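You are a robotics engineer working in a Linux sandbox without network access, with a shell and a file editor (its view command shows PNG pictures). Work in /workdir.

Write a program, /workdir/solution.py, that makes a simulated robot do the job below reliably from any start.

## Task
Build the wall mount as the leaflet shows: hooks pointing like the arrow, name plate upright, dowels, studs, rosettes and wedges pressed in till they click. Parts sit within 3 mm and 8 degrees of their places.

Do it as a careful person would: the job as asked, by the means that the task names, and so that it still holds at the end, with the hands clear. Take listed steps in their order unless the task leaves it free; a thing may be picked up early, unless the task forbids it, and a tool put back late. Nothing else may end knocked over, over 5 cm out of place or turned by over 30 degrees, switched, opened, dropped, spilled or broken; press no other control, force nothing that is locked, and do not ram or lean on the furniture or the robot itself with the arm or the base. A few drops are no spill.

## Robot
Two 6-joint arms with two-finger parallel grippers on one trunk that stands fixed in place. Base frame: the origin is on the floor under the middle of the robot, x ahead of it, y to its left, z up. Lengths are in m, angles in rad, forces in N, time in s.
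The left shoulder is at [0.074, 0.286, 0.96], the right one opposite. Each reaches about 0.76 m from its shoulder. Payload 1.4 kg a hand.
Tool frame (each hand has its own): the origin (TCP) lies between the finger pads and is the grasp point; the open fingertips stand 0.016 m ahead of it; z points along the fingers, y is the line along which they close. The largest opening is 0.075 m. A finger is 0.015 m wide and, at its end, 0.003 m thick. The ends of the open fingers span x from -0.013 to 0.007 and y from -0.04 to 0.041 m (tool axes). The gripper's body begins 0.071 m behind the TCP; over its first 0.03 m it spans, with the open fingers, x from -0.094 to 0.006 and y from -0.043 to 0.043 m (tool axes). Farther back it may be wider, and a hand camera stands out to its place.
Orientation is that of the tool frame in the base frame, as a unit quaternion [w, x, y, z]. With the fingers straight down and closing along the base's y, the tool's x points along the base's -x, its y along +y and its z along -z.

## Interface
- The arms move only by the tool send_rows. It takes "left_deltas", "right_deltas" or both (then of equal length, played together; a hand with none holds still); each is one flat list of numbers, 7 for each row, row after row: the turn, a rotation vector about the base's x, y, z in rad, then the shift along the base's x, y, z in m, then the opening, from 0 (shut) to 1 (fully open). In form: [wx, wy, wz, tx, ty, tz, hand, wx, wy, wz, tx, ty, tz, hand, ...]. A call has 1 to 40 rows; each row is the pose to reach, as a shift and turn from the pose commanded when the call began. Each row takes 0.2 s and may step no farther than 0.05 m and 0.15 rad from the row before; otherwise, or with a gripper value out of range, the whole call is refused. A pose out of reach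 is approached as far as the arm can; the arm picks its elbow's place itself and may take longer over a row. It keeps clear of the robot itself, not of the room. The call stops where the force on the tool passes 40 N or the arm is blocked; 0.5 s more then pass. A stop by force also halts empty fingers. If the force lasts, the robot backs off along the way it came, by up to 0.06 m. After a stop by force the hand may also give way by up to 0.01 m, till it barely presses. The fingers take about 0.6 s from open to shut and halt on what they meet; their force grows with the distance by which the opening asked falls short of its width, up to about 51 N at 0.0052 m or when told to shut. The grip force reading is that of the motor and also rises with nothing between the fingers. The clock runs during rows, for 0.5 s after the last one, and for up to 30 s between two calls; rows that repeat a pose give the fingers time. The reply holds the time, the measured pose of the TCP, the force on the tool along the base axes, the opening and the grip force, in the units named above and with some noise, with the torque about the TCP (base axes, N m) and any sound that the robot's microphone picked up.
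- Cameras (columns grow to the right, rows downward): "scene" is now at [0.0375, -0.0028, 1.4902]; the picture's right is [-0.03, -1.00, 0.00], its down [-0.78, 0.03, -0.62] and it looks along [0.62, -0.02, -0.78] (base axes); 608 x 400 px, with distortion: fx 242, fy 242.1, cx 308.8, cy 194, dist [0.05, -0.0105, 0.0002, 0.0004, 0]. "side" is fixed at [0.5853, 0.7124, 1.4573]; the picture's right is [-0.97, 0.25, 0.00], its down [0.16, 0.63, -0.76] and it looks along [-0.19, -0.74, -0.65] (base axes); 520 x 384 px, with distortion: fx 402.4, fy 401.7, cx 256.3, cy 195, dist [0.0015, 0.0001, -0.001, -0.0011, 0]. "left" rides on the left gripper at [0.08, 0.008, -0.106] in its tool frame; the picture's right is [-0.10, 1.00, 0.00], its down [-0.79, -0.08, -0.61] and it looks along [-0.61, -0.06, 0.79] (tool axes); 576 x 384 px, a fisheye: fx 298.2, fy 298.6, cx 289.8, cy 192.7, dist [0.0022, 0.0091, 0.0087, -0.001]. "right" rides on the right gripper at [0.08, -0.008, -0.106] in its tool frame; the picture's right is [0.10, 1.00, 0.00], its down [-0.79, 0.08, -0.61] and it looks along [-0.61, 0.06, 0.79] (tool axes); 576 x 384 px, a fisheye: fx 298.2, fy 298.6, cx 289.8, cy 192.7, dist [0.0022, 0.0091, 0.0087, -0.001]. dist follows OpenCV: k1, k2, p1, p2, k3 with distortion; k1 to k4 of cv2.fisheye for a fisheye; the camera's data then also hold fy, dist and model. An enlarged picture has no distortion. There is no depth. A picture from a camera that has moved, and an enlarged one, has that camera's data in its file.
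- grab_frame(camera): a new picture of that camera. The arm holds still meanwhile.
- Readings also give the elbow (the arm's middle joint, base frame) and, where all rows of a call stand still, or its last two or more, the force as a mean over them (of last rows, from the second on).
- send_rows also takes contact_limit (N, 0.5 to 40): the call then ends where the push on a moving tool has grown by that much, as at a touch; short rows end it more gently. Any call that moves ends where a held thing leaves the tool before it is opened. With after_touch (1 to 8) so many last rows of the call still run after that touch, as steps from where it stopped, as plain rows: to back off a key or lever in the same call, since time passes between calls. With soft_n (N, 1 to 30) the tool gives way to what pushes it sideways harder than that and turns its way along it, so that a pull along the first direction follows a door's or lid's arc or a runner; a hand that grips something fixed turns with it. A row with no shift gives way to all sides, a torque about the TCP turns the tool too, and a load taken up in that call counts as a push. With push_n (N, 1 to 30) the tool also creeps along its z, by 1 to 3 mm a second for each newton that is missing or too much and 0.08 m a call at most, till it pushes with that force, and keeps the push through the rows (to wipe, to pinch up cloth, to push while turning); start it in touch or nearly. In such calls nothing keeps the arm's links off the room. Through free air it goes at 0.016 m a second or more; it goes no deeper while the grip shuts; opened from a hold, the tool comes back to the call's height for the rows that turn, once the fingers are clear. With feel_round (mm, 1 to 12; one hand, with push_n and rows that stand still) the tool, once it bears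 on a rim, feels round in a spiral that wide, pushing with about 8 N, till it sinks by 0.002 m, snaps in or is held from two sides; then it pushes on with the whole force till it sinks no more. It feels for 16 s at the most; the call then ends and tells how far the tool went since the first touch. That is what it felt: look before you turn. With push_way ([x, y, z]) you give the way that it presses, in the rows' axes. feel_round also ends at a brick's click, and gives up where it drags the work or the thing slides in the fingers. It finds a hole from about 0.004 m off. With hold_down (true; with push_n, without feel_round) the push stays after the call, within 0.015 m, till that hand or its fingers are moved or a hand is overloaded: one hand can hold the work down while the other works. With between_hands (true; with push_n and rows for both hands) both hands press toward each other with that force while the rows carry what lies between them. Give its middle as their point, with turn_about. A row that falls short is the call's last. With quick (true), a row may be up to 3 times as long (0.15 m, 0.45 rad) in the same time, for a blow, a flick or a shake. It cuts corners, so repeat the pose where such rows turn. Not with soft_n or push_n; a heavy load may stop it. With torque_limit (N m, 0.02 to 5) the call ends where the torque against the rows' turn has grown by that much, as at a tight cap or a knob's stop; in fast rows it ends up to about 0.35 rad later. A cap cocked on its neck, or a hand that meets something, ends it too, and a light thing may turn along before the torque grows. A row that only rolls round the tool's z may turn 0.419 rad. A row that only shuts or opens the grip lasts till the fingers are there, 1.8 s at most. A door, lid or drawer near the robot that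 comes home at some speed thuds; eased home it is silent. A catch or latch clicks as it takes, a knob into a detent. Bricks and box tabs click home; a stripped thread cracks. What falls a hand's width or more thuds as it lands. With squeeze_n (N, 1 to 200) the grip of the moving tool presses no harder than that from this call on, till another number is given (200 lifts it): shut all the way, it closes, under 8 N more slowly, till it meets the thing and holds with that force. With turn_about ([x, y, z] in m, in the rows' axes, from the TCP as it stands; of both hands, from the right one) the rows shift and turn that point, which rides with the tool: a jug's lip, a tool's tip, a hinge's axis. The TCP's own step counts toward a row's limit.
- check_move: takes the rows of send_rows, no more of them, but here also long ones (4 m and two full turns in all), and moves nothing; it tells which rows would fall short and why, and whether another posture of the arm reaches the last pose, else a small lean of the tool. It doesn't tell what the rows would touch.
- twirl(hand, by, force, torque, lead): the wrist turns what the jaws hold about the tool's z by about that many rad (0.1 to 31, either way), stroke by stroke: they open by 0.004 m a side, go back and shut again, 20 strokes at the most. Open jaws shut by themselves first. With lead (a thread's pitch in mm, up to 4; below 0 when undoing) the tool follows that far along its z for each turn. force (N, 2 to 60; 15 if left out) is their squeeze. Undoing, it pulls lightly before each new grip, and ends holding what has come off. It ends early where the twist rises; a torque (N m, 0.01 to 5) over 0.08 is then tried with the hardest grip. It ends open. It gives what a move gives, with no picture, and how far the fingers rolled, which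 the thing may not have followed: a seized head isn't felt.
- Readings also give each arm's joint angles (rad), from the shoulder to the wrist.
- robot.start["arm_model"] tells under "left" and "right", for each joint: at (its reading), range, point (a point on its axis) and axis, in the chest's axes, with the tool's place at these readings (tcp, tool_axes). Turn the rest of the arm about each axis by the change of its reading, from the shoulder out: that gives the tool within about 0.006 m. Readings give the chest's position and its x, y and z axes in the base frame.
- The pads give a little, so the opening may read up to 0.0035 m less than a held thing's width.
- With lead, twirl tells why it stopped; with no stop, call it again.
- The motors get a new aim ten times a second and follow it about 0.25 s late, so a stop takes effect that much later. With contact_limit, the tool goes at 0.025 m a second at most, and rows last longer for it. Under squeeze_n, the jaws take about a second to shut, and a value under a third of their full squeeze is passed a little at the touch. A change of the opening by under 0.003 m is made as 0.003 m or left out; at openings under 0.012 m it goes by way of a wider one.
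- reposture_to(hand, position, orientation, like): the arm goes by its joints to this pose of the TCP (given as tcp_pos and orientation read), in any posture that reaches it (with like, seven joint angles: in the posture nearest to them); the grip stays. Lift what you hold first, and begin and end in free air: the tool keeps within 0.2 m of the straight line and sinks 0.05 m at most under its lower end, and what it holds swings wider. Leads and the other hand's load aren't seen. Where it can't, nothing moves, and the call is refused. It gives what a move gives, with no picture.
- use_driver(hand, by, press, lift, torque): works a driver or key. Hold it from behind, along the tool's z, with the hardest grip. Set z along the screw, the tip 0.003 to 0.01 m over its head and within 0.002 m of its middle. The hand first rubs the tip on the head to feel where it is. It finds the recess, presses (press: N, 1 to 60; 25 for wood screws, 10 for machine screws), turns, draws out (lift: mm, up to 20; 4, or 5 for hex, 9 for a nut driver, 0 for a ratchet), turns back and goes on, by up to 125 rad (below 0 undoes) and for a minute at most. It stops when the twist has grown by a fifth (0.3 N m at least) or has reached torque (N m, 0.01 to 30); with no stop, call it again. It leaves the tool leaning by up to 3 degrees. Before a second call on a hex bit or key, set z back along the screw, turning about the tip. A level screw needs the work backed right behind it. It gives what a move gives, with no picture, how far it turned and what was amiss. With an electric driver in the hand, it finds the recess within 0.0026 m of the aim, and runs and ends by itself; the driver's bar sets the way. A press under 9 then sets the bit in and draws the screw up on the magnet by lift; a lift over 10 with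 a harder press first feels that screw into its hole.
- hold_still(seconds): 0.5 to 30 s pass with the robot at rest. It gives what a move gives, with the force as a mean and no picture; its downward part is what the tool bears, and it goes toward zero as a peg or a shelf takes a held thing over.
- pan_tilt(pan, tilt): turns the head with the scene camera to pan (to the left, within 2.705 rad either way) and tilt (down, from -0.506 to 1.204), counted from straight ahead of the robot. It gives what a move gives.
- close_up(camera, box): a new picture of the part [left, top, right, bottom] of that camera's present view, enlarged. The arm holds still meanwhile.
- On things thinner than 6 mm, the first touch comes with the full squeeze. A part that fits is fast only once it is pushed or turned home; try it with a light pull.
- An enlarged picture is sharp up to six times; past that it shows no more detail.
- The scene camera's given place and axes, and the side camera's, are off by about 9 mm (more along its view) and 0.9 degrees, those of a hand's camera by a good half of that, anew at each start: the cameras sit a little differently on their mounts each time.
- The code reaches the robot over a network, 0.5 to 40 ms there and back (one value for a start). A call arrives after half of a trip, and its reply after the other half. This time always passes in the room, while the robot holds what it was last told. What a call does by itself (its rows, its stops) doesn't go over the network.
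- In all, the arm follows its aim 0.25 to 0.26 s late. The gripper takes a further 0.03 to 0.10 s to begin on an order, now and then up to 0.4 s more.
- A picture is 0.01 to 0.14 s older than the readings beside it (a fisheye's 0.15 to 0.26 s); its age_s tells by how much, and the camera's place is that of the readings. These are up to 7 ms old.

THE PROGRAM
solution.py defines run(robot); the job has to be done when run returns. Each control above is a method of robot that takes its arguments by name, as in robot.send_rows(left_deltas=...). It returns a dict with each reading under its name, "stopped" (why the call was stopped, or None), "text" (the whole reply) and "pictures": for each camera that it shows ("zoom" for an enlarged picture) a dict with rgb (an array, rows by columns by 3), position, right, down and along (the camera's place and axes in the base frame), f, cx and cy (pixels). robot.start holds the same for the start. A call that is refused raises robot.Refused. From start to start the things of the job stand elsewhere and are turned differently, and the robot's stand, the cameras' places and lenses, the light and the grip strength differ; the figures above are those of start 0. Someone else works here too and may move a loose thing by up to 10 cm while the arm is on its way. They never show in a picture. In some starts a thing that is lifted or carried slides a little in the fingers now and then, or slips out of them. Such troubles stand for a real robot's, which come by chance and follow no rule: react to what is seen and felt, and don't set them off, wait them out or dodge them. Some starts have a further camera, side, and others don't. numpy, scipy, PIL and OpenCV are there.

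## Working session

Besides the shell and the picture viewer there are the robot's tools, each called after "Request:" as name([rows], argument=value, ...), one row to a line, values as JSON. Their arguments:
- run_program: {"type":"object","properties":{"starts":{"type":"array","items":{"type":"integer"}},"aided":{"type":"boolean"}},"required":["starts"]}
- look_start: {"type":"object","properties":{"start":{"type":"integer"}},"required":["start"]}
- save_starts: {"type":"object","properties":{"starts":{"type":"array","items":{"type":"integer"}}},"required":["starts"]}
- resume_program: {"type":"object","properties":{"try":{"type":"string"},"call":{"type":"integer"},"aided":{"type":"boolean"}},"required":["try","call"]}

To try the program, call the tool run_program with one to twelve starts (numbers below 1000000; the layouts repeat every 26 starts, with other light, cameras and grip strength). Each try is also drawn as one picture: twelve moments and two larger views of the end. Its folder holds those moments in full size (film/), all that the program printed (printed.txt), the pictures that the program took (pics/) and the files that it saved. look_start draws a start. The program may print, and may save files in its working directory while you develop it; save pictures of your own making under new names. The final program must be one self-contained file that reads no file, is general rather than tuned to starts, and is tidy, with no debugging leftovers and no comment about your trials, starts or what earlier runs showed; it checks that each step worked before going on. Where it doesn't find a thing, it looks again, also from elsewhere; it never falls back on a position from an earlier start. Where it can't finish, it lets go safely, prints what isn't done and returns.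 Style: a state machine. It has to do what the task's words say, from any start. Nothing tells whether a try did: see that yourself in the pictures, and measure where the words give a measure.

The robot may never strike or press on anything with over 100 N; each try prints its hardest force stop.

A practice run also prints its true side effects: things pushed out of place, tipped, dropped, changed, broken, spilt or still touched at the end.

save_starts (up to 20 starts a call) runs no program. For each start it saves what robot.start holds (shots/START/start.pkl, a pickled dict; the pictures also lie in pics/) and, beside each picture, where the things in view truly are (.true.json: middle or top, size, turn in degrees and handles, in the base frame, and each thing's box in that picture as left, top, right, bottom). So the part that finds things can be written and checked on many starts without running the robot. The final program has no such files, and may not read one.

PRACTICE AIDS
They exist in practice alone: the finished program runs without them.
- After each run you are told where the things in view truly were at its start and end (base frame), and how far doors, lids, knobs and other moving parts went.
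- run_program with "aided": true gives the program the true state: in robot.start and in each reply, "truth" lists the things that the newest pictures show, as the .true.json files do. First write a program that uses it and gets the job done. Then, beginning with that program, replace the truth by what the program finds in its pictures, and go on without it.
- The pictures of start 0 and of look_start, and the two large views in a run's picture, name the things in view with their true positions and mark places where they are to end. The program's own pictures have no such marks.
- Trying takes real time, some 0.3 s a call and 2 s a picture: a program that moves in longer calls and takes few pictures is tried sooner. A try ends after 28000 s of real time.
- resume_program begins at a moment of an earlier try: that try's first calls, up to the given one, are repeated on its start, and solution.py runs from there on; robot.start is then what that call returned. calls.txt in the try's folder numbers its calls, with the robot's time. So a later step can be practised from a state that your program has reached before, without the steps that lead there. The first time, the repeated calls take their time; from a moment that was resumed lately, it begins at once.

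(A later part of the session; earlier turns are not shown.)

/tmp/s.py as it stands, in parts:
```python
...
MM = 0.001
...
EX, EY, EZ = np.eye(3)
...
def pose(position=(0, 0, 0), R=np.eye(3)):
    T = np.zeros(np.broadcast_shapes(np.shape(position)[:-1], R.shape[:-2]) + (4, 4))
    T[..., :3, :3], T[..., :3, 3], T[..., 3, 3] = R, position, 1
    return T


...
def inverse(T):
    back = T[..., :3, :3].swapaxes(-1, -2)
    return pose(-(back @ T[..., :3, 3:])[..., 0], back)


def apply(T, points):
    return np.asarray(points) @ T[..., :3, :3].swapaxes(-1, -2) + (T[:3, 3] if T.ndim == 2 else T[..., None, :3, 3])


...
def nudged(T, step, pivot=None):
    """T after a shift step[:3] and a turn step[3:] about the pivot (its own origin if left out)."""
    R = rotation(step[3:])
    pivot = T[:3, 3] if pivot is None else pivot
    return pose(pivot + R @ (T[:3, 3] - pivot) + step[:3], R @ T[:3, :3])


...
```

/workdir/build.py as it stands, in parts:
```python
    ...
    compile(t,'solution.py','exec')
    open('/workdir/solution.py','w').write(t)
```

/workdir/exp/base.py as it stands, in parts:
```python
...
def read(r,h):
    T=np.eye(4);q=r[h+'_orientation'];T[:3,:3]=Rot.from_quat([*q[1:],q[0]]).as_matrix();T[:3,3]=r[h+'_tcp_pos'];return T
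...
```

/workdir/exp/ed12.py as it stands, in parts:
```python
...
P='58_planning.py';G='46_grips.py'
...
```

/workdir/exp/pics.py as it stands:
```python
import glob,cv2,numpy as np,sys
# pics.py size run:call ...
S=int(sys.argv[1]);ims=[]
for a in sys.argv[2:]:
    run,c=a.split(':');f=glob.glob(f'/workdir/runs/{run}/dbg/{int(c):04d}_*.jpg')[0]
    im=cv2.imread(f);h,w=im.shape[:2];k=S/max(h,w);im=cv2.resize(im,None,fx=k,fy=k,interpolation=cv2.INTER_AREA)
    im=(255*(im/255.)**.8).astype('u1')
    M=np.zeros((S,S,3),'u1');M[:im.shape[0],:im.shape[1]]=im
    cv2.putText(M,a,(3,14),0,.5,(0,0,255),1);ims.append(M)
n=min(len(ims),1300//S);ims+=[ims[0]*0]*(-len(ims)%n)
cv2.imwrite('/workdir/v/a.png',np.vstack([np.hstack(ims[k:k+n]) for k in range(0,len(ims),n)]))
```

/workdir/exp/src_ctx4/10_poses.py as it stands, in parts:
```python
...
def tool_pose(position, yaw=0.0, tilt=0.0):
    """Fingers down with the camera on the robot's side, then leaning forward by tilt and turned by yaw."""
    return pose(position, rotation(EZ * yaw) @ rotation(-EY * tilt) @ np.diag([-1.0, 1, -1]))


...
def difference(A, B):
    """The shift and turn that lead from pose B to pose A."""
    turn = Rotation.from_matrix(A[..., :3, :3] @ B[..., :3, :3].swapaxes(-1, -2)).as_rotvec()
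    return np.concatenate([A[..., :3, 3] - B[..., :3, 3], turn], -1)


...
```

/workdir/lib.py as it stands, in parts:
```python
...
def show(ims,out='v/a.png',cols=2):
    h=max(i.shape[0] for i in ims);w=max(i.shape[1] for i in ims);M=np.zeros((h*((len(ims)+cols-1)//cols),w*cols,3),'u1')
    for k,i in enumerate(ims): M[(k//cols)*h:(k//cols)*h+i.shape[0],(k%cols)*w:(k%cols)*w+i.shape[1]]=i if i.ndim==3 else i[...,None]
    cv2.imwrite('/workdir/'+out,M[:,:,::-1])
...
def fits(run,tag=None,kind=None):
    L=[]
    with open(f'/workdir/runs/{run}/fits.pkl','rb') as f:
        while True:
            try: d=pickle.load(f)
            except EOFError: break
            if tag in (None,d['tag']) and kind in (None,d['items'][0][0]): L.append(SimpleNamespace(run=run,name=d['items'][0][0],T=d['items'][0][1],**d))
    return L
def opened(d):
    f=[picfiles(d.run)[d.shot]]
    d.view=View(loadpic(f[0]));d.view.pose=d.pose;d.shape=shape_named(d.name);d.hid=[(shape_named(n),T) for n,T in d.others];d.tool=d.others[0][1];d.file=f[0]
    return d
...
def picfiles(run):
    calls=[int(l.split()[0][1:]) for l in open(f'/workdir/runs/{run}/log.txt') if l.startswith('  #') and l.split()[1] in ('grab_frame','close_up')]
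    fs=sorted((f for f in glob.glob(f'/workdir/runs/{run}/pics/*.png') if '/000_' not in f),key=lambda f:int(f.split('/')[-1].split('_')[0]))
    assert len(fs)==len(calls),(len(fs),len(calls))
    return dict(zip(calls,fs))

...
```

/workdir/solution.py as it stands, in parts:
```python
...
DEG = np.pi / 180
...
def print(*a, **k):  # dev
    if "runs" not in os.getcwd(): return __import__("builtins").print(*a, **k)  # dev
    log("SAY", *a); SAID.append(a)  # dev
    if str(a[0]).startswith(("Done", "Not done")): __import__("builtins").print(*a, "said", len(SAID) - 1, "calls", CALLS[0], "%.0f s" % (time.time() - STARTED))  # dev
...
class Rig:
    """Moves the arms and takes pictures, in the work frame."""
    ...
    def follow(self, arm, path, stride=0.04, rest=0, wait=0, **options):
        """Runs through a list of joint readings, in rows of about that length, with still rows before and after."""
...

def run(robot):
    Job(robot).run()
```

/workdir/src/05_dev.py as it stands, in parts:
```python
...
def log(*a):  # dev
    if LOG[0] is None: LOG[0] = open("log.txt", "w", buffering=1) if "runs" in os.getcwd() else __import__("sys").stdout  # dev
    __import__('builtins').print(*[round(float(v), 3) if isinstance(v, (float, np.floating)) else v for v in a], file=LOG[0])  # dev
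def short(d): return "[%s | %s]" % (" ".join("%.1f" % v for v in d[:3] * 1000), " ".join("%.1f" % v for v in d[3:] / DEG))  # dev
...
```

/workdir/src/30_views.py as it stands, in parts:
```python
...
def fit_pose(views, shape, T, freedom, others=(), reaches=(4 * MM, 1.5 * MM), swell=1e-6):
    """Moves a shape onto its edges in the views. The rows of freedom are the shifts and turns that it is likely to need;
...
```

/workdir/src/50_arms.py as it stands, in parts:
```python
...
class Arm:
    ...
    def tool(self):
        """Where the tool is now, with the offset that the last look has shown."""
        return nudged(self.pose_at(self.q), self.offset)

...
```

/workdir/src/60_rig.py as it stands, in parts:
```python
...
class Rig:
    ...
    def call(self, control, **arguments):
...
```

View /workdir/runs/019_start53/film.png

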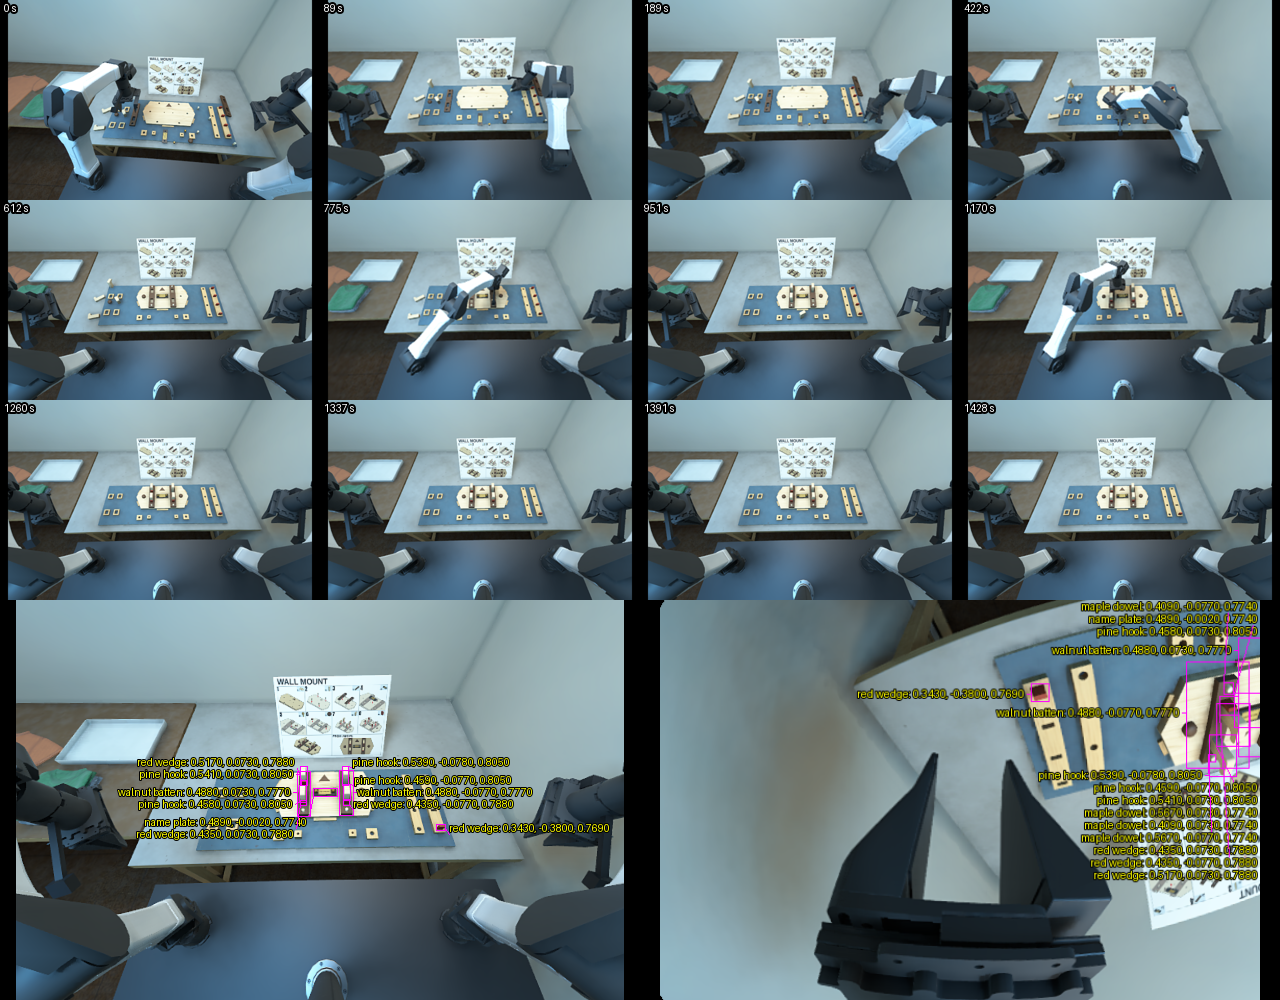

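```bash
cd /workdir; cat exp/mk.sh; cat build.py; grep -n "def tool_pose" -A8 src/10_poses.py; cat > exp/e_check.py <<'E'
def run(robot):
    import builtins
    rig=Rig(robot);out=open('check.txt','w');R=[]
    for arm in rig.arms: rig.follow(arm,[arm.parked])
    arm=rig.arms[1]
    def check(poses):
        steps=difference(np.array(poses),arm.commanded);rows=np.c_[steps[:,3:],steps[:,:3],np.ones(len(steps))]
        r=robot.check_move(right_deltas=rows.ravel().tolist());return r
    first=True
    for y in (-.38,-.1):
      for tilt in (30,40,55):
        for z in (.795,.83):
            xs=np.arange(.40,.27,-.005)
            poses=[tool_pose((.42,y,.95),0,tilt*DEG)]+[tool_pose((x,y,z),0,tilt*DEG) for x in xs]
            r=check(poses)
            if first: builtins.print({k:v for k,v in r.items() if k!='text'},file=out);first=False
            builtins.print(y,tilt,z,'|',r['text'][:700],file=out)
    for x in (.36,.34,.33,.32,.31):
        r=check([tool_pose((x,-.38,.95),0,40*DEG)]+[tool_pose((x,-.38,z),0,40*DEG) for z in np.arange(.9,.78,-.01)])
        builtins.print('down',x,'|',r['text'][:700],file=out)
    out.close()
E
python3 - <<'E'
s=open('/workdir/solution.py').read();i=s.rindex('def run(robot):')
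open('/workdir/solution.py','w').write(s[:i]+open('/workdir/exp/e_check.py').read())
E
```

```text
#!/bin/bash
cd /workdir; (sed '/^if __name__/,$d' kin.py; cat exp/base.py $1) > solution.py
import glob,sys,re
def text(dev=True):
    t='\n\n'.join(open(f).read().rstrip('\n')+'\n' for f in sorted(glob.glob('/workdir/src/*.py')) if dev or '_dev' not in f)
    if not dev: t='\n'.join(l for l in t.split('\n') if not l.endswith('# dev'))
    return t
if __name__=='__main__':
    final='--final' in sys.argv
    t=text(not final)
    for f in sys.argv[1:]:
        if f[0]!='-': t+='\n\n'+open(f).read()
    compile(t,'solution.py','exec')
    open('/workdir/solution.py','w').write(t)
23:def tool_pose(position, yaw=0.0, tilt=0.0):
24-    """Fingers down with the camera on the robot's side, then leaning forward by tilt and turned by yaw."""
25-    return pose(position, rotation(EZ * yaw) @ rotation(-EY * tilt) @ np.diag([-1.0, 1, -1]))
26-
27-
28-def inverse(T):
29-    back = T[..., :3, :3].swapaxes(-1, -2)
30-    return pose(-(back @ T[..., :3, 3:])[..., 0], back)
31-
```

Request:
run_program(starts=[53])

```text
start 53: the program ran to its end; ended at 4 s after 19 calls; force stops 0; side effects: none; picture: runs/020_start53/film.png
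truly, at the start (base frame, m): walnut batten middle [0.468, 0.243, 0.758], turned -90.0 degrees; pine hook middle [0.356, 0.462, 0.749], turned -156.0 degrees; pine hook middle [0.605, 0.39, 0.786], turned -104.0 degrees; walnut batten middle [0.588, -0.431, 0.755], turned -90.0 degrees; pine hook middle [0.499, 0.464, 0.749], turned -119.0 degrees; pine hook middle [0.447, 0.307, 0.786], turned 127.0 degrees; name plate middle [0.318, 0.015, 0.755], turned 178.0 degrees; maple dowel middle [0.296, -0.398, 0.768], turned -154.0 degrees; maple dowel middle [0.353, -0.194, 0.768], turned -40.0 degrees; maple dowel middle [0.458, -0.287, 0.768], turned 77.0 degrees; maple dowel middle [0.54, -0.22, 0.768], turned 66.0 degrees; red wedge middle [0.343, -0.38, 0.769], turned -90.0 degrees; red wedge middle [0.413, -0.38, 0.769], turned -90.0 degrees; red wedge middle [0.483, -0.38, 0.769], turned -90.0 degrees; red wedge middle [0.553, -0.38, 0.769], turned -90.0 degrees; brass stud middle [0.354, -0.114, 0.766], turned 135.0 degrees
truly, at the end (base frame, m): walnut batten middle [0.468, 0.243, 0.758], turned -90.0 degrees; pine hook middle [0.356, 0.462, 0.749], turned -156.0 degrees; pine hook middle [0.605, 0.39, 0.786], turned -104.0 degrees; walnut batten middle [0.588, -0.431, 0.755], turned -90.0 degrees; pine hook middle [0.499, 0.464, 0.749], turned -119.0 degrees; pine hook middle [0.447, 0.307, 0.786], turned 127.0 degrees; name plate middle [0.318, 0.015, 0.755], turned 178.0 degrees; maple dowel middle [0.296, -0.398, 0.768], turned -154.0 degrees; maple dowel middle [0.353, -0.194, 0.768], turned -40.0 degrees; maple dowel middle [0.458, -0.287, 0.768], turned 77.0 degrees; maple dowel middle [0.54, -0.22, 0.768], turned 66.0 degrees; red wedge middle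 [0.343, -0.38, 0.769], turned -90.0 degrees; red wedge middle [0.413, -0.38, 0.769], turned -90.0 degrees; red wedge middle [0.483, -0.38, 0.769], turned -90.0 degrees; red wedge middle [0.553, -0.38, 0.769], turned -90.0 degrees; brass stud middle [0.354, -0.114, 0.766], turned 135.0 degrees
```

```bash
cd /workdir; python3 build.py; cut -c1-520 runs/020_start53/check.txt | grep -v "^$" | head -60
```

```text
{'stopped': None, 'right hand would fall short': "row 20, 21, 22, 23, 24, 25, 26, 27 (row 20: the arm would meet the robot's body; short by 0.004 m and 0.0 rad; no clear posture reaches the last pose from here; it does with the tool turned by [-0.157, 0.192, -0.087] rad about the base axes)", 'pictures': {}}
-0.38 30 0.795 | right hand would fall short: row 20, 21, 22, 23, 24, 25, 26, 27 (row 20: the arm would meet the robot's body; short by 0.004 m and 0.0 rad; no clear posture reaches the last pose from here; it does with the tool turned by [-0.157, 0.192, -0.087] rad about the base axes)
-0.38 30 0.83 | every row is in reach
-0.38 40 0.795 | right hand would fall short: row 19, 20, 21, 22, 23, 24, 25, 26, 27 (row 19: the arm would meet the robot's body; short by 0.007 m and 0.0 rad; no clear posture reaches the last pose from here; it does with the tool turned by [-0.279, 0.367, -0.244] rad about the base axes)
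-0.38 40 0.83 | right hand would fall short: row 19, 20, 21, 22, 23, 24, 25, 26, 27 (row 19: the arm would meet the robot's body; short by 0.005 m and 0.0 rad; no clear posture reaches the last pose from here; it does with the tool turned by [-0.14, 0.192, -0.122] rad about the base axes)
-0.38 55 0.795 | right hand would fall short: row 18, 19, 20, 21, 22, 23, 24, 25, 26, 27 (row 18: the arm would meet the robot's body; short by 0.005 m and 0.0 rad; no clear posture reaches the last pose from here; it does with the tool turned by [0.297, 0.0, 0.436] rad about the base axes)
-0.38 55 0.83 | right hand would fall short: row 18, 19, 20, 21, 22, 23, 24, 25, 26, 27 (row 18: the arm would meet the robot's body; short by 0.005 m and 0.0 rad; no clear posture reaches the last pose from here; it does with the tool turned by [-0.209, 0.367, -0.297] rad about the base axes)
-0.1 30 0.795 | right hand would fall short: row 20, 21, 22, 23, 24, 25, 26, 27 (row 20: the arm would meet the robot's body; short by 0.003 m and 0.0 rad; no clear posture reaches the last pose from here; it does with the tool turned by [-0.157, 0.192, -0.087] rad about the base axes)
-0.1 30 0.83 | every row is in reach
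-0.1 40 0.795 | right hand would fall short: row 19, 20, 21, 22, 23, 24, 25, 26, 27 (row 19: the arm would meet the robot's body; short by 0.007 m and 0.0 rad; no clear posture reaches the last pose from here; it does with the tool turned by [-0.279, 0.367, -0.244] rad about the base axes)
-0.1 40 0.83 | right hand would fall short: row 19, 20, 21, 22, 23, 24, 25, 26, 27 (row 19: the arm would meet the robot's body; short by 0.005 m and 0.0 rad; no clear posture reaches the last pose from here; it does with the tool turned by [-0.14, 0.192, -0.122] rad about the base axes)
-0.1 55 0.795 | right hand would fall short: row 18, 19, 20, 21, 22, 23, 24, 25, 26, 27 (row 18: the arm would meet the robot's body; short by 0.004 m and 0.0 rad; no clear posture reaches the last pose from here; it does with the tool turned by [0.105, -0.192, 0.157] rad about the base axes)
-0.1 55 0.83 | right hand would fall short: row 18, 19, 20, 21, 22, 23, 24, 25, 26, 27 (row 18: the arm would meet the robot's body; short by 0.004 m and 0.0 rad; no clear posture reaches the last pose from here; it does with the tool turned by [-0.209, 0.367, -0.297] rad about the base axes)
down 0.36 | every row is in reach
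down 0.34 | every row is in reach
down 0.33 | every row is in reach
down 0.32 | right hand would fall short: row 10, 11, 12, 13 (row 10: the arm would meet the robot's body; short by 0.011 m and 0.0 rad; no clear posture reaches the last pose from here; it does with the tool turned by [-0.192, 0.0, -0.175] rad about the base axes)
down 0.31 | right hand would fall short: row 9, 10, 11, 12, 13 (row 9: the arm would meet the robot's body; short by 0.004 m and 0.0 rad; no clear posture reaches the last pose from here; it does with the tool turned by [0.0, 0.262, 0.0] rad about the base axes)
```

```bash
cd /workdir; W=220 ./lg 019_start53 'NR>=450 && NR<=492' | grep -v "^== [A-Z]*C\|^miss\|^tray" | cut -c1-200; W=220 ./lg 019_start55 'NR>=395 && NR<=480' | grep -v "^miss\|^tray" | cut -c1-200
```

```text
== PLAN None 1427 s, cpu 127, 458 MB
route hook 2.5 [(0, [-108.0, 219.0, 0.0], 1.0), (0, [-38.0, 75.0, 19.0], 1.0)]
plan left 2.5 width 40.0 ('-25/101', 7.0, array([-133.7,  428.3,   -1.3])) ('+65/30', 7.0, array([-108. ,  218.9,    0. ])) grip [ 8.    -9.85  66.455]
refit hook [0.3 0.5 -0.6 | 0.6 -0.1 0.1] 0.633 at [-133.4  428.8   -2. ]
refit hook [0.1 -0.2 0.0 | -0.2 -0.1 -0.0] 0.645 at [-133.3  428.6   -1.9]
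== GRASP hook 1442 s, cpu 129, 458 MB
== ALIGN hook 1461 s, cpu 130, 458 MB
  slid? (2,) [0.0 -0.1 -1.4 | -0.3 0.0 -0.5] 0.168 ('[-0.1 -0.2 -1.8 | 1.0 0.4 0.9]', 0.29)
held [1.7 -0.1 0.6 | -1.2 -0.1 0.6] 0.345 0.989 moved at [-108.2  218.7   12.8] axis [ 0.5 -1.1]
SAY align: the hook does not show in the fingers as it should
release at [-144.    0.    0.] +65/-90 False
== ALIGN hook 1477 s, cpu 132, 458 MB
  slid? () [0.1 0.1 0.6 | -0.0 -0.4 1.0] 0.159 ('[-0.6 -14.8 1.9 | -13.9 -0.4 1.3]', 0.14)
held [-4.1 0.2 8.4 | -0.5 -8.9 0.2] 0.357 0.989 still at [-146.1   -7.3   15.1] axis [-0.3  8.4]
release at [-145.072   -4.       0.   ] +56/-120 False
== ALIGN hook 1484 s, cpu 133, 458 MB
  slid? () [-0.3 0.3 0.1 | -0.3 -0.5 0.7] 0.334 ('[-0.2 0.3 0.1 | -0.3 -0.6 0.7]', 0.31)
held [0.0 -0.4 -0.1 | -0.9 0.0 0.1] 0.334 0.989 still at [-145.9   -2.3   15.4] axis [-0.3 -0.1]
SAY align: the hook does not show in the fingers as it should
release at [ -96. -212.    0.] +56/-90 False
== ALIGN hook 1496 s, cpu 134, 458 MB
  slid? () [0.2 -0.1 0.3 | -0.1 -0.9 0.3] 0.15 ('[0.6 0.4 -0.0 | 0.3 -1.0 0.7]', 0.27)
held [0.2 0.6 -0.3 | -1.1 0.3 0.4] 0.303 0.989 still at [ -95.6 -211.8   15.9] axis [-1.  -0.2]
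SAY align: the hook does not show in the fingers as it should
== SURVEY hook 1508 s, cpu 135, 458 MB
confirm hook [-132.527  464.145   -1.398] -1.029 False
found hook 1.238 [-102.  -206.2    9.6] [ 0.01  1.   -0.  ] 179.323
== PLAN None 1520 s, cpu 138, 458 MB
== EXAMINE hook 1520 s, cpu 138, 458 MB
examine right +0/15 [ -87.529 -202.352   84.557]
SAY carry: the right hand did not get through: stopped in row 12 (right hand): the held thing left the tool; the commanded pose is now the measured one
== RECOVER hook 1304 s, cpu 125, 459 MB
SAY The hook has left the fingers.
== SURVEY hook 1304 s, cpu 125, 459 MB
confirm hook [-151.242    0.75    35.141] -1.037 False
found hook 1.34 [-64.6  -6.5  54.1] [-0.  0.  1.] 19.224
== PLAN None 1315 s, cpu 129, 459 MB
== EXAMINE batten 1315 s, cpu 129, 459 MB
examine right +0/105 [ -4.567 -61.304 101.604]
== CHECK batten 1322 s, cpu 129, 459 MB
refit batten [0.5 0.3 -0.6 | -0.4 0.2 -0.0] 0.738 at [ -0.2 -75.6  19. ]
off by [-0.1 -0.6 0.0 | -1.7 0.2 -0.0]
placed batten [-0.1 -0.6 0.0 | -1.7 0.2 -0.0] home True
== PLAN batten 1323 s, cpu 129, 459 MB
== EXAMINE hook 1323 s, cpu 129, 459 MB
examine right +0/-75 [-60.747 -20.987 129.09 ]
== CHECK hook 1330 s, cpu 129, 459 MB
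refit hook [0.4 0.1 0.0 | -0.0 -0.3 0.2] 0.532 at [-71.7  -9.1  19.1]
== PLAN hook 1333 s, cpu 130, 459 MB
route hook 1.028 [(1, [44.0, -75.0, 19.0], 1.0)]
plan right 1.028 width 19.0 ('+11/19', 7.0, array([-71.7,  -9.1,  19.1])) ('+10/-0', 7.0, array([ 44.4, -75. ,  19. ])) grip [ 1.276  0.    47.918]
== APPROACH hook 1335 s, cpu 132, 459 MB
refit hook [-0.7 -0.2 0.2 | -0.4 0.8 -0.2] 0.623 at [-72.3  -9.3  19.2]
refit hook [0.0 -0.0 -0.1 | 0.1 0.1 -0.1] 0.781 at [-72.3  -9.3  19.2]
== GRASP hook 1348 s, cpu 133, 459 MB
== CARRY hook 1360 s, cpu 134, 459 MB
== ALIGN hook 1365 s, cpu 134, 459 MB
held [-0.4 0.3 0.4 | -0.2 -0.6 -0.3] 0.829 0.986 still at [ 42.6 -77.9  47.4] axis [-0.6 -0.4]
held [-0.4 0.0 0.3 | -0.1 -0.3 -0.1] 0.821 0.987 still at [ 42.7 -77.5  36.6] axis [-0.1 -0.1]
held [-0.1 0.0 0.2 | -0.0 0.1 -0.0] 0.705 0.986 still at [ 42.1 -75.   35.7] axis [ 0.1 -0.2]
held [-0.1 -0.0 0.1 | 0.0 0.1 0.1] 0.633 0.986 still at [ 43.4 -76.   36.4] axis [ 0.2 -0.1]
== ENTER hook 1389 s, cpu 136, 459 MB
held [0.3 -0.0 -0.1 | 0.0 0.4 0.1] 0.581 0.788 still at [ 42.8 -75.1  18.5] axis [ 0.6 -0.1]
== PUSH hook 1399 s, cpu 136, 459 MB
held [0.2 -0.0 -0.1 | 0.0 0.3 0.0] 0.575 0.788 still at [ 43.5 -74.8  18.6] axis [0.4 0.4]
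== RELEASE hook 1408 s, cpu 136, 459 MB
== CHECK hook 1412 s, cpu 136, 459 MB
refit hook [-1.5 0.1 0.1 | 0.0 0.2 -0.2] 0.829 at [ 42.9 -74.9  19.1]
off by [-1.5 0.1 0.1 | 0.0 0.2 -0.2]
placed hook [0.0 0.0 0.1 | 0.0 0.0 0.0] home True
== SURVEY hook 1415 s, cpu 136, 459 MB
== PLAN None 1424 s, cpu 138, 460 MB
route hook 2.5 [(0, [-145.0, 4.0, 0.0], 1.0), (1, [-38.0, -75.0, 19.0], 1.0)]
plan left 2.5 width 40.0 ('-25/105', 7.0, array([ -4.2, 436.1,  -1.4])) ('+65/-60', 7.0, array([-145.1,    4. ,    0. ])) grip [ 8.    -9.85  66.455]
== APPROACH hook 1425 s, cpu 140, 460 MB
refit hook [0.2 0.7 -0.5 | 0.4 -0.2 -0.1] 0.641 at [ -4.  436.8  -1.8]
refit hook [1.1 0.7 1.2 | -1.0 0.1 0.1] 0.648 at [ -2.9 437.5  -0.7]
== GRASP hook 1438 s, cpu 141, 460 MB
== CARRY hook 1448 s, cpu 141, 460 MB
== ALIGN hook 1460 s, cpu 141, 460 MB
  slid? () [1.0 0.6 -0.6 | 0.5 -1.0 0.2] 0.288 ('[1.0 0.6 -0.6 | 0.4 -1.1 0.3]', 0.26)
held [0.6 1.1 0.3 | -0.7 -0.1 0.9] 0.288 0.989 still at [-146.7    5.6   14.2] axis [-0.8 -0.9]
SAY align: the hook does not show in the fingers as it should
== RECOVER hook 1462 s, cpu 142, 460 MB
release at [-79.572 254.311   9.53 ] -26/-120 False
== CARRY hook 1464 s, cpu 142, 460 MB
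== ALIGN hook 1474 s, cpu 143, 460 MB
  slid? () [1.1 -0.4 0.0 | -0.3 -0.4 -1.1] 0.342 ('[1.1 -0.3 0.1 | -0.2 -0.3 -1.1]', 0.31)
held [0.2 1.1 0.1 | -0.9 -0.1 0.8] 0.342 0.989 still at [-78.2 253.2  23.6] axis [-29.7 -49. ]
SAY align: the hook does not show in the fingers as it should
== RECOVER hook 1477 s, cpu 143, 460 MB
release at [-56.   215.     9.53] -26/90 False
== CARRY hook 1480 s, cpu 144, 460 MB
== ALIGN hook 1491 s, cpu 144, 460 MB
  slid? () [-1.1 -0.1 0.0 | 0.1 0.5 -1.0] 0.341 ('[-1.1 -0.1 0.1 | 0.1 0.6 -1.0]', 0.31)
held [0.1 1.1 0.0 | -0.9 -0.1 0.7] 0.341 0.989 still at [-58.7 216.8  22.2] axis [ 1.2 57.3]
SAY align: the hook does not show in the fingers as it should
== RECOVER hook 1494 s, cpu 145, 460 MB
== SURVEY hook 1500 s, cpu 145, 460 MB
confirm hook [ -5.787 471.972  -1.363] -1.127 False
found hook 1.246 [-49.5 247.8   9.6] [ 0.03  1.   -0.  ] -1.509
== PLAN None 1510 s, cpu 148, 465 MB
== EXAMINE hook 1510 s, cpu 148, 465 MB
examine left +0/-120 [-56.997 234.778  84.626]
== CHECK hook 1518 s, cpu 148, 465 MB
```

```bash
cd /workdir; python3 - <<'E'
import re,subprocess
out=[]
for run,n in (('019_start53',2),('019_start55',2)):
    c=0;k=0;g=0
    for l in open(f'/workdir/runs/{run}/log.txt'):
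        if l.startswith('  #'): c=int(l.split()[0][1:])
        if l.startswith('== CARRY'): g=g if k else c
        if 'SAY align: the hook does not' in l and k<n:
            if not k: out.append(f'{run}:{g}')
            out.append(f'{run}:{c}');k+=1
print(out);subprocess.run(['python3','exp/pics.py','420']+out)
E
```

```text
['019_start53:552', '019_start53:555', '019_start53:562', '019_start55:541', '019_start55:545', '019_start55:549']
```

View /workdir/v/a.png

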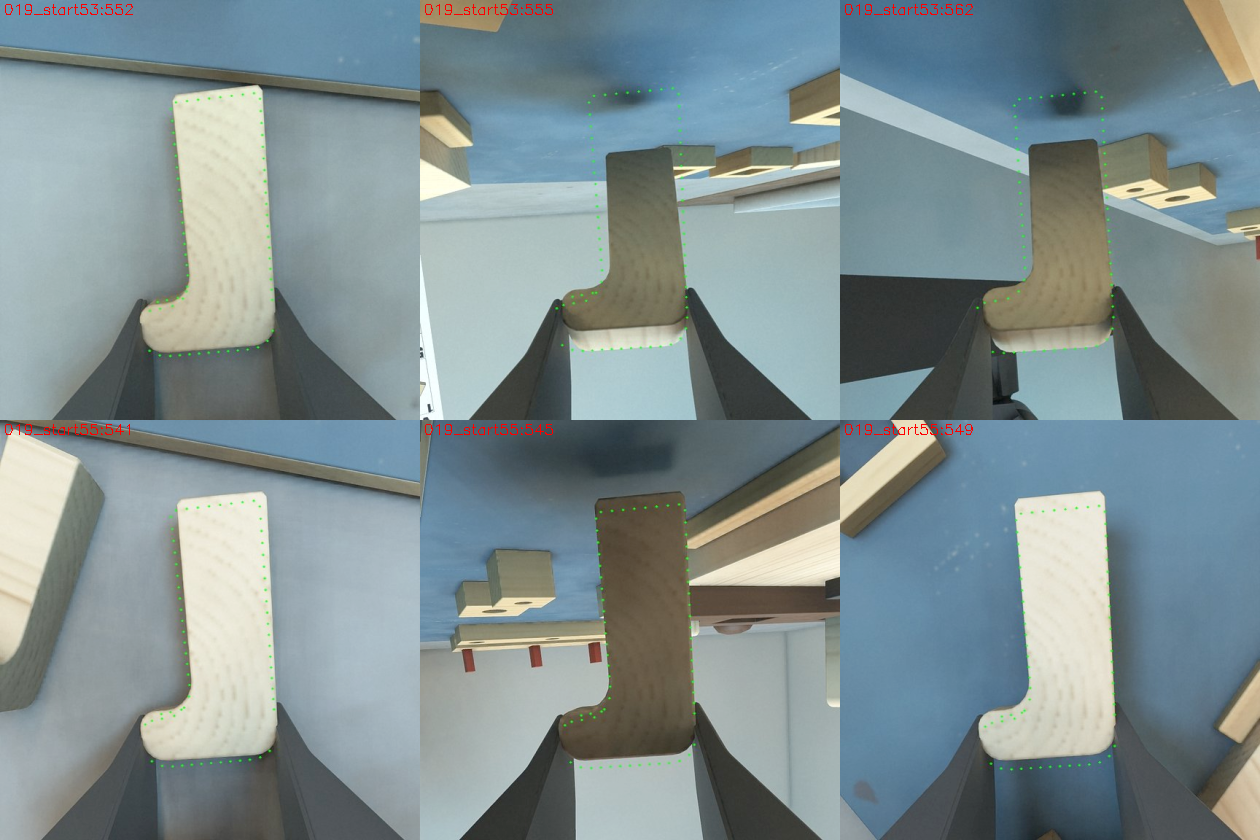

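```bash
cd /workdir; grep -h "^plan" runs/01[6-9]_*/log.txt | grep "width 40.0" | grep "grip \[ *8\." | cut -c1-190; cat > /tmp/q.py <<'E'
from lib import *
for run,calls in (('019_start53',(552,555,562)),('019_start55',(541,545,549))):
    F={d.call:d for d in fits(run,kind='hook')}
    for c in calls:
        d=opened(F[c]);tool=d.tool;x,y,z=tool[:3,:3].T;res=[]
        if c==calls[0]: ref=inverse(tool)@d.T
        T=tool@ref
        for a in range(-40,41,8):
            for s in (-4,0,4):
                U=nudged(T,np.r_[z*s*MM,y*a*DEG],apply(tool,EZ*.01))
                U,w=fit_pose([d.view],d.shape,U,np.diag([.002]*3+[.05]*3),d.hid,(4*MM,2*MM,1*MM,.5*MM));res.append((w.mean(),U))
        w,U=max(res,key=lambda r:r[0]);pad=pose(EZ*.01);D=inverse(tool)@U@inverse(ref)@pad
        print(run,c,round(w,2),short(difference(D,pad)),'gravity in tool',(-tool[2,:3]).round(2))
E
./py /tmp/q.py
```

```text
plan left 2.277 width 40.0 ('+20/17', 7.0, array([ 53.8, 380.1,   0. ])) ('+20/-90', 7.0, array([-160.,   -0.,    0.])) grip [ 8.     0.986 70.943]
plan left 1.152 width 40.0 ('-10/-54', 7.0, array([-34.7, 314. ,   0. ])) ('-10/90', 7.0, array([44.4, 75. , 19. ])) grip [ 8.     5.617 69.702]
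plan left 2.501 width 40.0 ('-25/101', 7.0, array([-133.8,  428.2,   -1.2])) ('+65/30', 7.0, array([-108. ,  218.9,    0. ])) grip [ 8.    -9.85  66.455]
plan left 2.503 width 40.0 ('-30/125', 7.0, array([ 24.3, 433.3,  -1.4])) ('+60/-120', 7.0, array([-145.1,   -4. ,    0. ])) grip [  8.    -12.075  62.085]
plan left 1.421 width 40.0 ('-30/-21', 7.0, array([-188.8,  357.2,    0. ])) ('-30/90', 7.0, array([44.4, 75. , 19. ])) grip [ 8.    -0.732 60.732]
plan left 1.42 width 40.0 ('-30/-21', 7.0, array([-188.8,  357.9,   -0.2])) ('-30/90', 7.0, array([44.4, 75. , 19. ])) grip [ 8.    -0.732 60.732]
plan right 1.632 width 40.0 ('-25/-90', 7.0, array([ -95.2, -192.7,   10. ])) ('+65/90', 7.0, array([-37.6, -75. ,  19. ])) grip [  8.    -12.385  61.017]
plan left 1.466 width 40.0 ('+45/24', 7.0, array([ 75. , 381.2,   0. ])) ('+45/-90', 7.0, array([-37.6, -75. ,  19. ])) grip [ 8.     7.071 66.485]
plan left 1.498 width 40.0 ('-40/-110', 7.0, array([-140.9,  261.9,    0. ])) ('-40/90', 7.0, array([44.4, 75. , 19. ])) grip [ 8.    -0.247 60.818]
plan left 2.277 width 40.0 ('+20/18', 7.0, array([ 54. , 380.2,   0. ])) ('+20/-90', 7.0, array([-160.,   -0.,    0.])) grip [ 8.     0.986 70.943]
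plan left 1.543 width 40.0 ('-35/-21', 7.0, array([-189.1,  357.3,    0. ])) ('-35/90', 7.0, array([44.4, 75. , 19. ])) grip [ 8.    -0.491 60.785]
plan right 1.839 width 40.0 ('-25/-30', 7.0, array([-130.2, -203.6,    9.3])) ('+65/90', 7.0, array([-37.6, -75. ,  19. ])) grip [  8.    -12.385  61.017]
plan left 1.116 width 40.0 ('-10/-28', 7.0, array([-37.1, 316.2,   0. ])) ('-10/90', 7.0, array([44.4, 75. , 19. ])) grip [ 8.     5.617 69.702]
plan left 1.094 width 40.0 ('+5/84', 7.0, array([ 59.8, 411.1,   0. ])) ('+5/-90', 7.0, array([-37.6, -75. ,  19. ])) grip [ 8.     2.167 59.818]
plan left 1.49 width 40.0 ('+45/24', 7.0, array([ 75. , 381.3,   0. ])) ('+45/-90', 7.0, array([-37.6, -75. ,  19. ])) grip [ 8.     6.364 69.314]
plan left 1.326 width 40.0 ('+30/64', 7.0, array([-27.5, 345.4,   0.1])) ('+30/-90', 7.0, array([-37.6,  75. ,  19. ])) grip [ 8.     2.732 58.732]
plan left 2.796 width 40.0 ('+30/-35', 7.0, array([-38.8, 442.8,  -1.4])) ('-60/-150', 7.0, array([-156. ,    6.9,    0. ])) grip [  8.    -12.575  61.219]
plan left 1.142 width 40.0 ('-10/-104', 7.0, array([-148. ,  197.1,    0. ])) ('-10/90', 7.0, array([44.4, 75. , 19. ])) grip [ 8.     5.617 69.702]
plan left 1.514 width 40.0 ('-40/-110', 7.0, array([-141.1,  261.9,    0. ])) ('-40/90', 7.0, array([44.4, 75. , 19. ])) grip [ 8.    -0.247 60.818]
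plan left 1.152 width 40.0 ('-10/-53', 7.0, array([-34.9, 314.1,   0. ])) ('-10/90', 7.0, array([44.4, 75. , 19. ])) grip [ 8.     5.617 69.702]
plan left 2.5 width 40.0 ('-25/101', 7.0, array([-133.7,  428.3,   -1.3])) ('+65/30', 7.0, array([-108. ,  218.9,    0. ])) grip [ 8.    -9.85  66.455]
plan left 1.524 width 40.0 ('+40/-91', 7.0, array([ -94.6, -241.4,    9.9])) ('-50/90', 7.0, array([-37.6,  75. ,  19. ])) grip [ 8.    11.825 63.354]
plan left 2.505 width 40.0 ('+45/-55', 7.0, array([ 24.4, 433.3,  -1.4])) ('-45/-150', 7.0, array([-156. ,    6.9,    0. ])) grip [  8.    -11.314  64.364]
plan right 1.005 width 40.0 ('+0/30', 7.0, array([-155.5,    6.8,   -0.1])) ('+0/90', 7.0, array([-37.6, -75. ,  19. ])) grip [ 8. -2. 60.]
plan left 2.071 width 40.0 ('-25/-55', 7.0, array([-183. ,  385.1,    0. ])) ('-25/90', 7.0, array([44.4, 75. , 19. ])) grip [ 8.     8.455 67.85 ]
plan left 2.5 width 40.0 ('-25/105', 7.0, array([ -4.2, 436.1,  -1.4])) ('+65/-60', 7.0, array([-145.1,    4. ,    0. ])) grip [ 8.    -9.85  66.455]
plan right 1.0 width 40.0 ('-1/-30', 7.0, array([-151. , -237.8,    0. ])) ('+0/90', 7.0, array([-37.6, -75. ,  19. ])) grip [ 8.  -2.5 70.5]
plan left 2.562 width 40.0 ('+30/-91', 7.0, array([-58.1, 212.9,  10. ])) ('-60/-120', 7.0, array([-56.9, 350. ,   0. ])) grip [  8.    -12.575  61.219]
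plan left 1.093 width 40.0 ('+5/76', 7.0, array([-90., 269.,   0.])) ('+5/-90', 7.0, array([-37.6,  75. ,  19. ])) grip [ 8.     2.167 59.818]
plan left 2.65 width 40.0 ('+0/-22', 7.0, array([-179.9,  337.5,    0. ])) ('+0/30', 7.0, array([-156. ,    6.9,    0. ])) grip [ 8.  -2.5 70.5]
plan left 1.331 width 40.0 ('+25/50', 7.0, array([-35.9, 329.5,   0. ])) ('+25/-90', 7.0, array([-37.6,  75. ,  19. ])) grip [ 8.     2.658 58.967]
plan left 1.794 width 40.0 ('-40/-74', 7.0, array([-169.7,  420.2,    0. ])) ('-40/90', 7.0, array([44.4, 75. , 19. ])) grip [ 8.    10.716 65.326]
plan left 1.851 width 40.0 ('+45/-15', 7.0, array([105.1, 367.1,   0. ])) ('+45/-90', 7.0, array([-37.6, -75. ,  19. ])) grip [ 8.     6.364 69.314]
plan left 1.112 width 40.0 ('-5/-59', 7.0, array([-17.6, 357.5,   0. ])) ('-5/90', 7.0, array([-37.6,  75. ,  19. ])) grip [ 8.     1.955 68.871]
plan left 2.537 width 40.0 ('-25/109', 7.0, array([-101.3,  446.8,   -1.4])) ('+65/-90', 7.0, array([-160.,   -0.,    0.])) grip [ 8.     9.85  66.455]
019_start53 552 0.7 [1.9 0.5 -0.5 | 0.4 -0.3 0.3] gravity in tool [-0.42  0.    0.91]
019_start53 555 0.71 [-2.7 0.6 6.8 | -0.2 -33.2 1.0] gravity in tool [ 0.91 -0.    0.42]
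019_start53 562 0.67 [-2.5 0.5 6.7 | -0.4 -33.2 0.9] gravity in tool [0.83 0.02 0.56]
019_start55 541 0.7 [2.5 0.6 -0.6 | -1.2 -0.8 0.9] gravity in tool [-0.43  0.    0.9 ]
019_start55 545 0.79 [2.9 0.4 -1.5 | 0.1 -0.9 1.5] gravity in tool [0.9  0.   0.44]
019_start55 549 0.84 [2.8 0.4 -1.2 | 0.0 -1.2 1.5] gravity in tool [-0.42 -0.    0.91]
```

```bash
cd /workdir; A=1 W=220 ./lg 019_start57 '{a[NR]=$0} /SAY The wedge is not where/{if(!d){d=1;for(i=NR-62;i<=NR+14;i++) want[i]=1}} END{for(i=1;i<=NR;i++) if(want[i]) print a[i]}' | grep -v "^tray" | cut -c1-200
```

```text
== ALIGN wedge 2324 s, cpu 206, 463 MB
held [0.0 0.0 -0.3 | 0.1 0.5 0.0] 0.894 0.986 moved at [-146.6    0.4   16.8] axis [ 0.5 -0.1]
miss [-0.6 0.4 13.8 | 0.1 0.5 -0.1]
  #867 t1252 right 11 {'contact_limit': 12} at [-151.3    1.2   37.4] F [0.3, -0.8, 0.0] gap 17.1/58
held [0.1 0.0 -0.2 | -0.0 0.1 -0.1] 0.884 0.986 moved at [-144.8   -0.5    3.7] axis [ 0.4 -0.2]
miss [1.2 -0.5 0.7 | 0.2 0.4 -0.1]
== ENTER wedge 2333 s, cpu 207, 463 MB
== PUSH wedge 2333 s, cpu 207, 463 MB
  #870 t1255 right 9 {'contact_limit': 16} at [-152.     0.3   33.9] F [-1.3, -1.6, 0.9] gap 17.1/57
held [0.1 -0.0 -0.1 | 0.1 -0.0 0.1] 0.89 0.986 still at [-146.1   -1.3    0.6] axis [-0.2  0.1]
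== RELEASE wedge 2340 s, cpu 207, 463 MB
  #873 t1257 right 7  at [-167.8    0.2   54.1] F [0.3, 1.0, -0.5] gap 31.9/0
== CHECK wedge 2342 s, cpu 207, 463 MB
refit wedge [0.2 -0.0 0.4 | 0.0 -0.5 0.1] 0.896 at [-145.9   -1.3    0.4]
== SURVEY wedge 2345 s, cpu 207, 463 MB
  #876 t1264 right 31  at [-389.5 -536.   293.8] F [0.5, -0.4, 0.5] gap 31.9/0
== PLAN None 2355 s, cpu 210, 463 MB
route wedge 4.282 [(0, [28.0, -75.0, 28.0], 1.0)]
route wedge 4.282 [(0, [28.0, -75.0, 28.0], 1.0)]
plan left 4.282 width 18.0 ('+41/-0', 7.0, array([-145.9,   -1.3,    0.4])) ('+40/-0', 4.5, array([ 28.5, -75. ,  28. ])) grip [-12.95   -0.     40.969]
== APPROACH wedge 2355 s, cpu 210, 463 MB
  #882 t1272 left 22  at [-169.6   -0.4  103.3] F [-0.5, 0.7, -0.6] gap 32.5/0
refit wedge [-0.4 0.1 0.3 | -0.1 -0.0 -0.3] 0.823 at [-146.3   -1.3    0.7]
  #885 t1276 left 7 {'contact_limit': 20} at [-169.9   -1.9   54.2] F [-0.4, 0.6, 1.1] gap 32.5/0
refit wedge [-0.0 0.1 -0.1 | -0.0 -0.1 -0.1] 0.916 at [-146.3   -1.2    0.7]
== GRASP wedge 2367 s, cpu 211, 463 MB
  #888 t1279 left 9 {'contact_limit': 15} at [-161.8   -1.7   42.2] F [-2.5, 1.1, 0.1] gap 32.5/0
miss [-2.8 -1.1 0.5 | 0.1 0.1 0.1]
  #890 t1282 left 10 {'contact_limit': 15} at [-159.3   -1.3   41.4] F [-0.6, 0.2, 0.4] gap 32.5/0
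miss [-0.4 -1.0 -0.0 | 0.1 0.0 -0.3]
  #892 t1283 left 2  at [-158.9   -1.3   40.9] F [0.3, 0.4, -0.3] gap 16.8/57
== CARRY wedge 2376 s, cpu 212, 463 MB
  #894 t1288 left 21  at [  7.6 -75.2 115.9] F [1.9, -1.7, 0.1] gap 16.8/57
== ALIGN wedge 2382 s, cpu 212, 463 MB
held [-0.1 -0.0 0.0 | -0.2 -0.1 -0.5] 0.945 0.985 moved at [ 18.8 -76.1  75. ] axis [-0.2  0.2]
miss [-9.1 -0.2 39.0 | -0.2 -0.2 0.6]
  #897 t1292 left 14 {'contact_limit': 12} at [ 17.7 -74.5  79.1] F [-2.1, 0.6, 0.1] gap 16.8/56
held hidden 0.0 at [ 29.  -76.2  38.7]
miss [1.1 -0.3 2.7 | -0.2 -0.3 0.1]
  #899 t1295 left 11 {'contact_limit': 12} at [ 16.5 -75.4  75.2] F [0.4, -1.3, 0.5] gap 16.8/57
held hidden 0.0 at [ 27.7 -76.7  34.8]
miss [-0.2 -0.8 -1.2 | -0.0 0.0 0.1]
== ENTER wedge 2399 s, cpu 212, 463 MB
  #901 t1297 left 8 {'contact_limit': 12} at [ 16.1 -74.6  68.1] F [-0.2, 0.3, -0.4] gap 16.8/57
held hidden 0.0 at [ 27.3 -75.7  27.8]
== RELEASE wedge 2406 s, cpu 212, 463 MB
  #903 t1300 left 6  at [  6.3 -73.9  78.6] F [1.7, -1.2, -0.9] gap 26.6/0
== PRESS wedge 2408 s, cpu 212, 463 MB
press left +36/-80 [ 17.747 -74.352  70.062]
  #904 t1301 left 4  at [  4.1 -76.  128.6] F [2.1, -1.4, 0.2] gap 26.6/0
  #905 t1306 left 19  at [ 16.5 -73.7 106.5] F [-0.9, 0.8, -1.1] gap 7.6/0
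  #907 t1309 left 12 {'contact_limit': 15} at [ 18.3 -74.3  82.2] F [1.5, -1.4, -0.1] gap 7.6/0
miss [-0.9 -0.8 0.1 | -0.0 0.2 0.1]
  #909 t1312 left 11 {'contact_limit': 15} at [ 19.2 -73.7  81.1] F [0.1, -0.5, -0.6] gap 7.6/0
miss [-0.2 -0.2 -0.7 | -0.0 0.1 0.1]
  #911 t1318 left 19 {'contact_limit': 31} at [ 20.5 -75.8  70.6] F [-1.6, 0.1, -0.4] gap 7.8/2
  #912 t1323 left 14 {'contact_limit': 36} at [ 20.5 -74.3  70.7] F [0.8, -0.4, 0.2] gap 8.1/4
  #913 t1330 left 14 {'contact_limit': 36} at [ 19.5 -75.4  70. ] F [1.3, -0.8, -1.1] gap 8.4/5
  #914 t1331 left 6  at [ 19.4 -74.1  95.7] F [0.6, -0.1, -0.7] gap 7.6/0 stopped in row 3 (left hand): the held thing left the tool; the commanded pose is now the measured one
== CHECK wedge 2465 s, cpu 214, 463 MB
refit wedge [-0.5 0.1 2.6 | -0.3 1.0 -1.0] 0.236 at [ 28.  -74.9  30.4]
SAY The wedge is not where it was taken to be.
== SURVEY wedge 2471 s, cpu 217, 463 MB
  #917 t1340 left 29  at [-390.5  333.   289.1] F [0.0, 0.4, 0.4] gap 7.6/0
found wedge 1.042 [ 34.7 -92.4  51. ] [ 0. -0.  1.] 89.917
== PLAN None 2489 s, cpu 220, 467 MB
== EXAMINE wedge 2489 s, cpu 220, 467 MB
examine right +40/15 [  -0.723 -101.917  118.097]
  #923 t1351 right 34  at [  -1.3 -101.9  121. ] F [-0.5, 0.0, -0.2] gap 74.8/0
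== CHECK wedge 2495 s, cpu 220, 467 MB
refit wedge [-1.6 -5.3 -0.1 | -0.2 -0.3 0.5] 0.239 at [ 33.2 -97.7  32.9]
SAY The wedge is not where it was taken to be.
== SURVEY wedge 2499 s, cpu 221, 467 MB
  #926 t1360 right 33  at [-390.  -533.2  291.1] F [0.0, 1.2, -0.4] gap 74.8/0
```

```bash
cd /workdir; cat > exp/raw.py <<'E'
# raw.py run cols scale call[:x0,y0,x1,y1] ...
from lib import *
run=sys.argv[1];P=picfiles(run);ims=[];S=float(sys.argv[3])
for a in sys.argv[4:]:
    c,*box=a.split(':');im=cv2.imread(P[int(c)])[:,:,::-1]
    if box: x0,y0,x1,y1=map(int,box[0].split(','));im=im[y0:y1,x0:x1]
    k=S/im.shape[1];im=cv2.resize((255*(im/255.)**.75).astype('u1'),None,fx=k,fy=k,interpolation=cv2.INTER_CUBIC);cv2.putText(im,c,(3,14),0,.5,(255,0,0),1);ims.append(im)
show(ims,cols=int(sys.argv[2]))
E
./py exp/raw.py 019_start57 3 430 898:150,80,430,280 902:150,80,430,280 908:150,80,430,280 910:150,80,430,280 915:150,80,430,280 916 924:130,60,450,290 925
```

```text
(no output)
```

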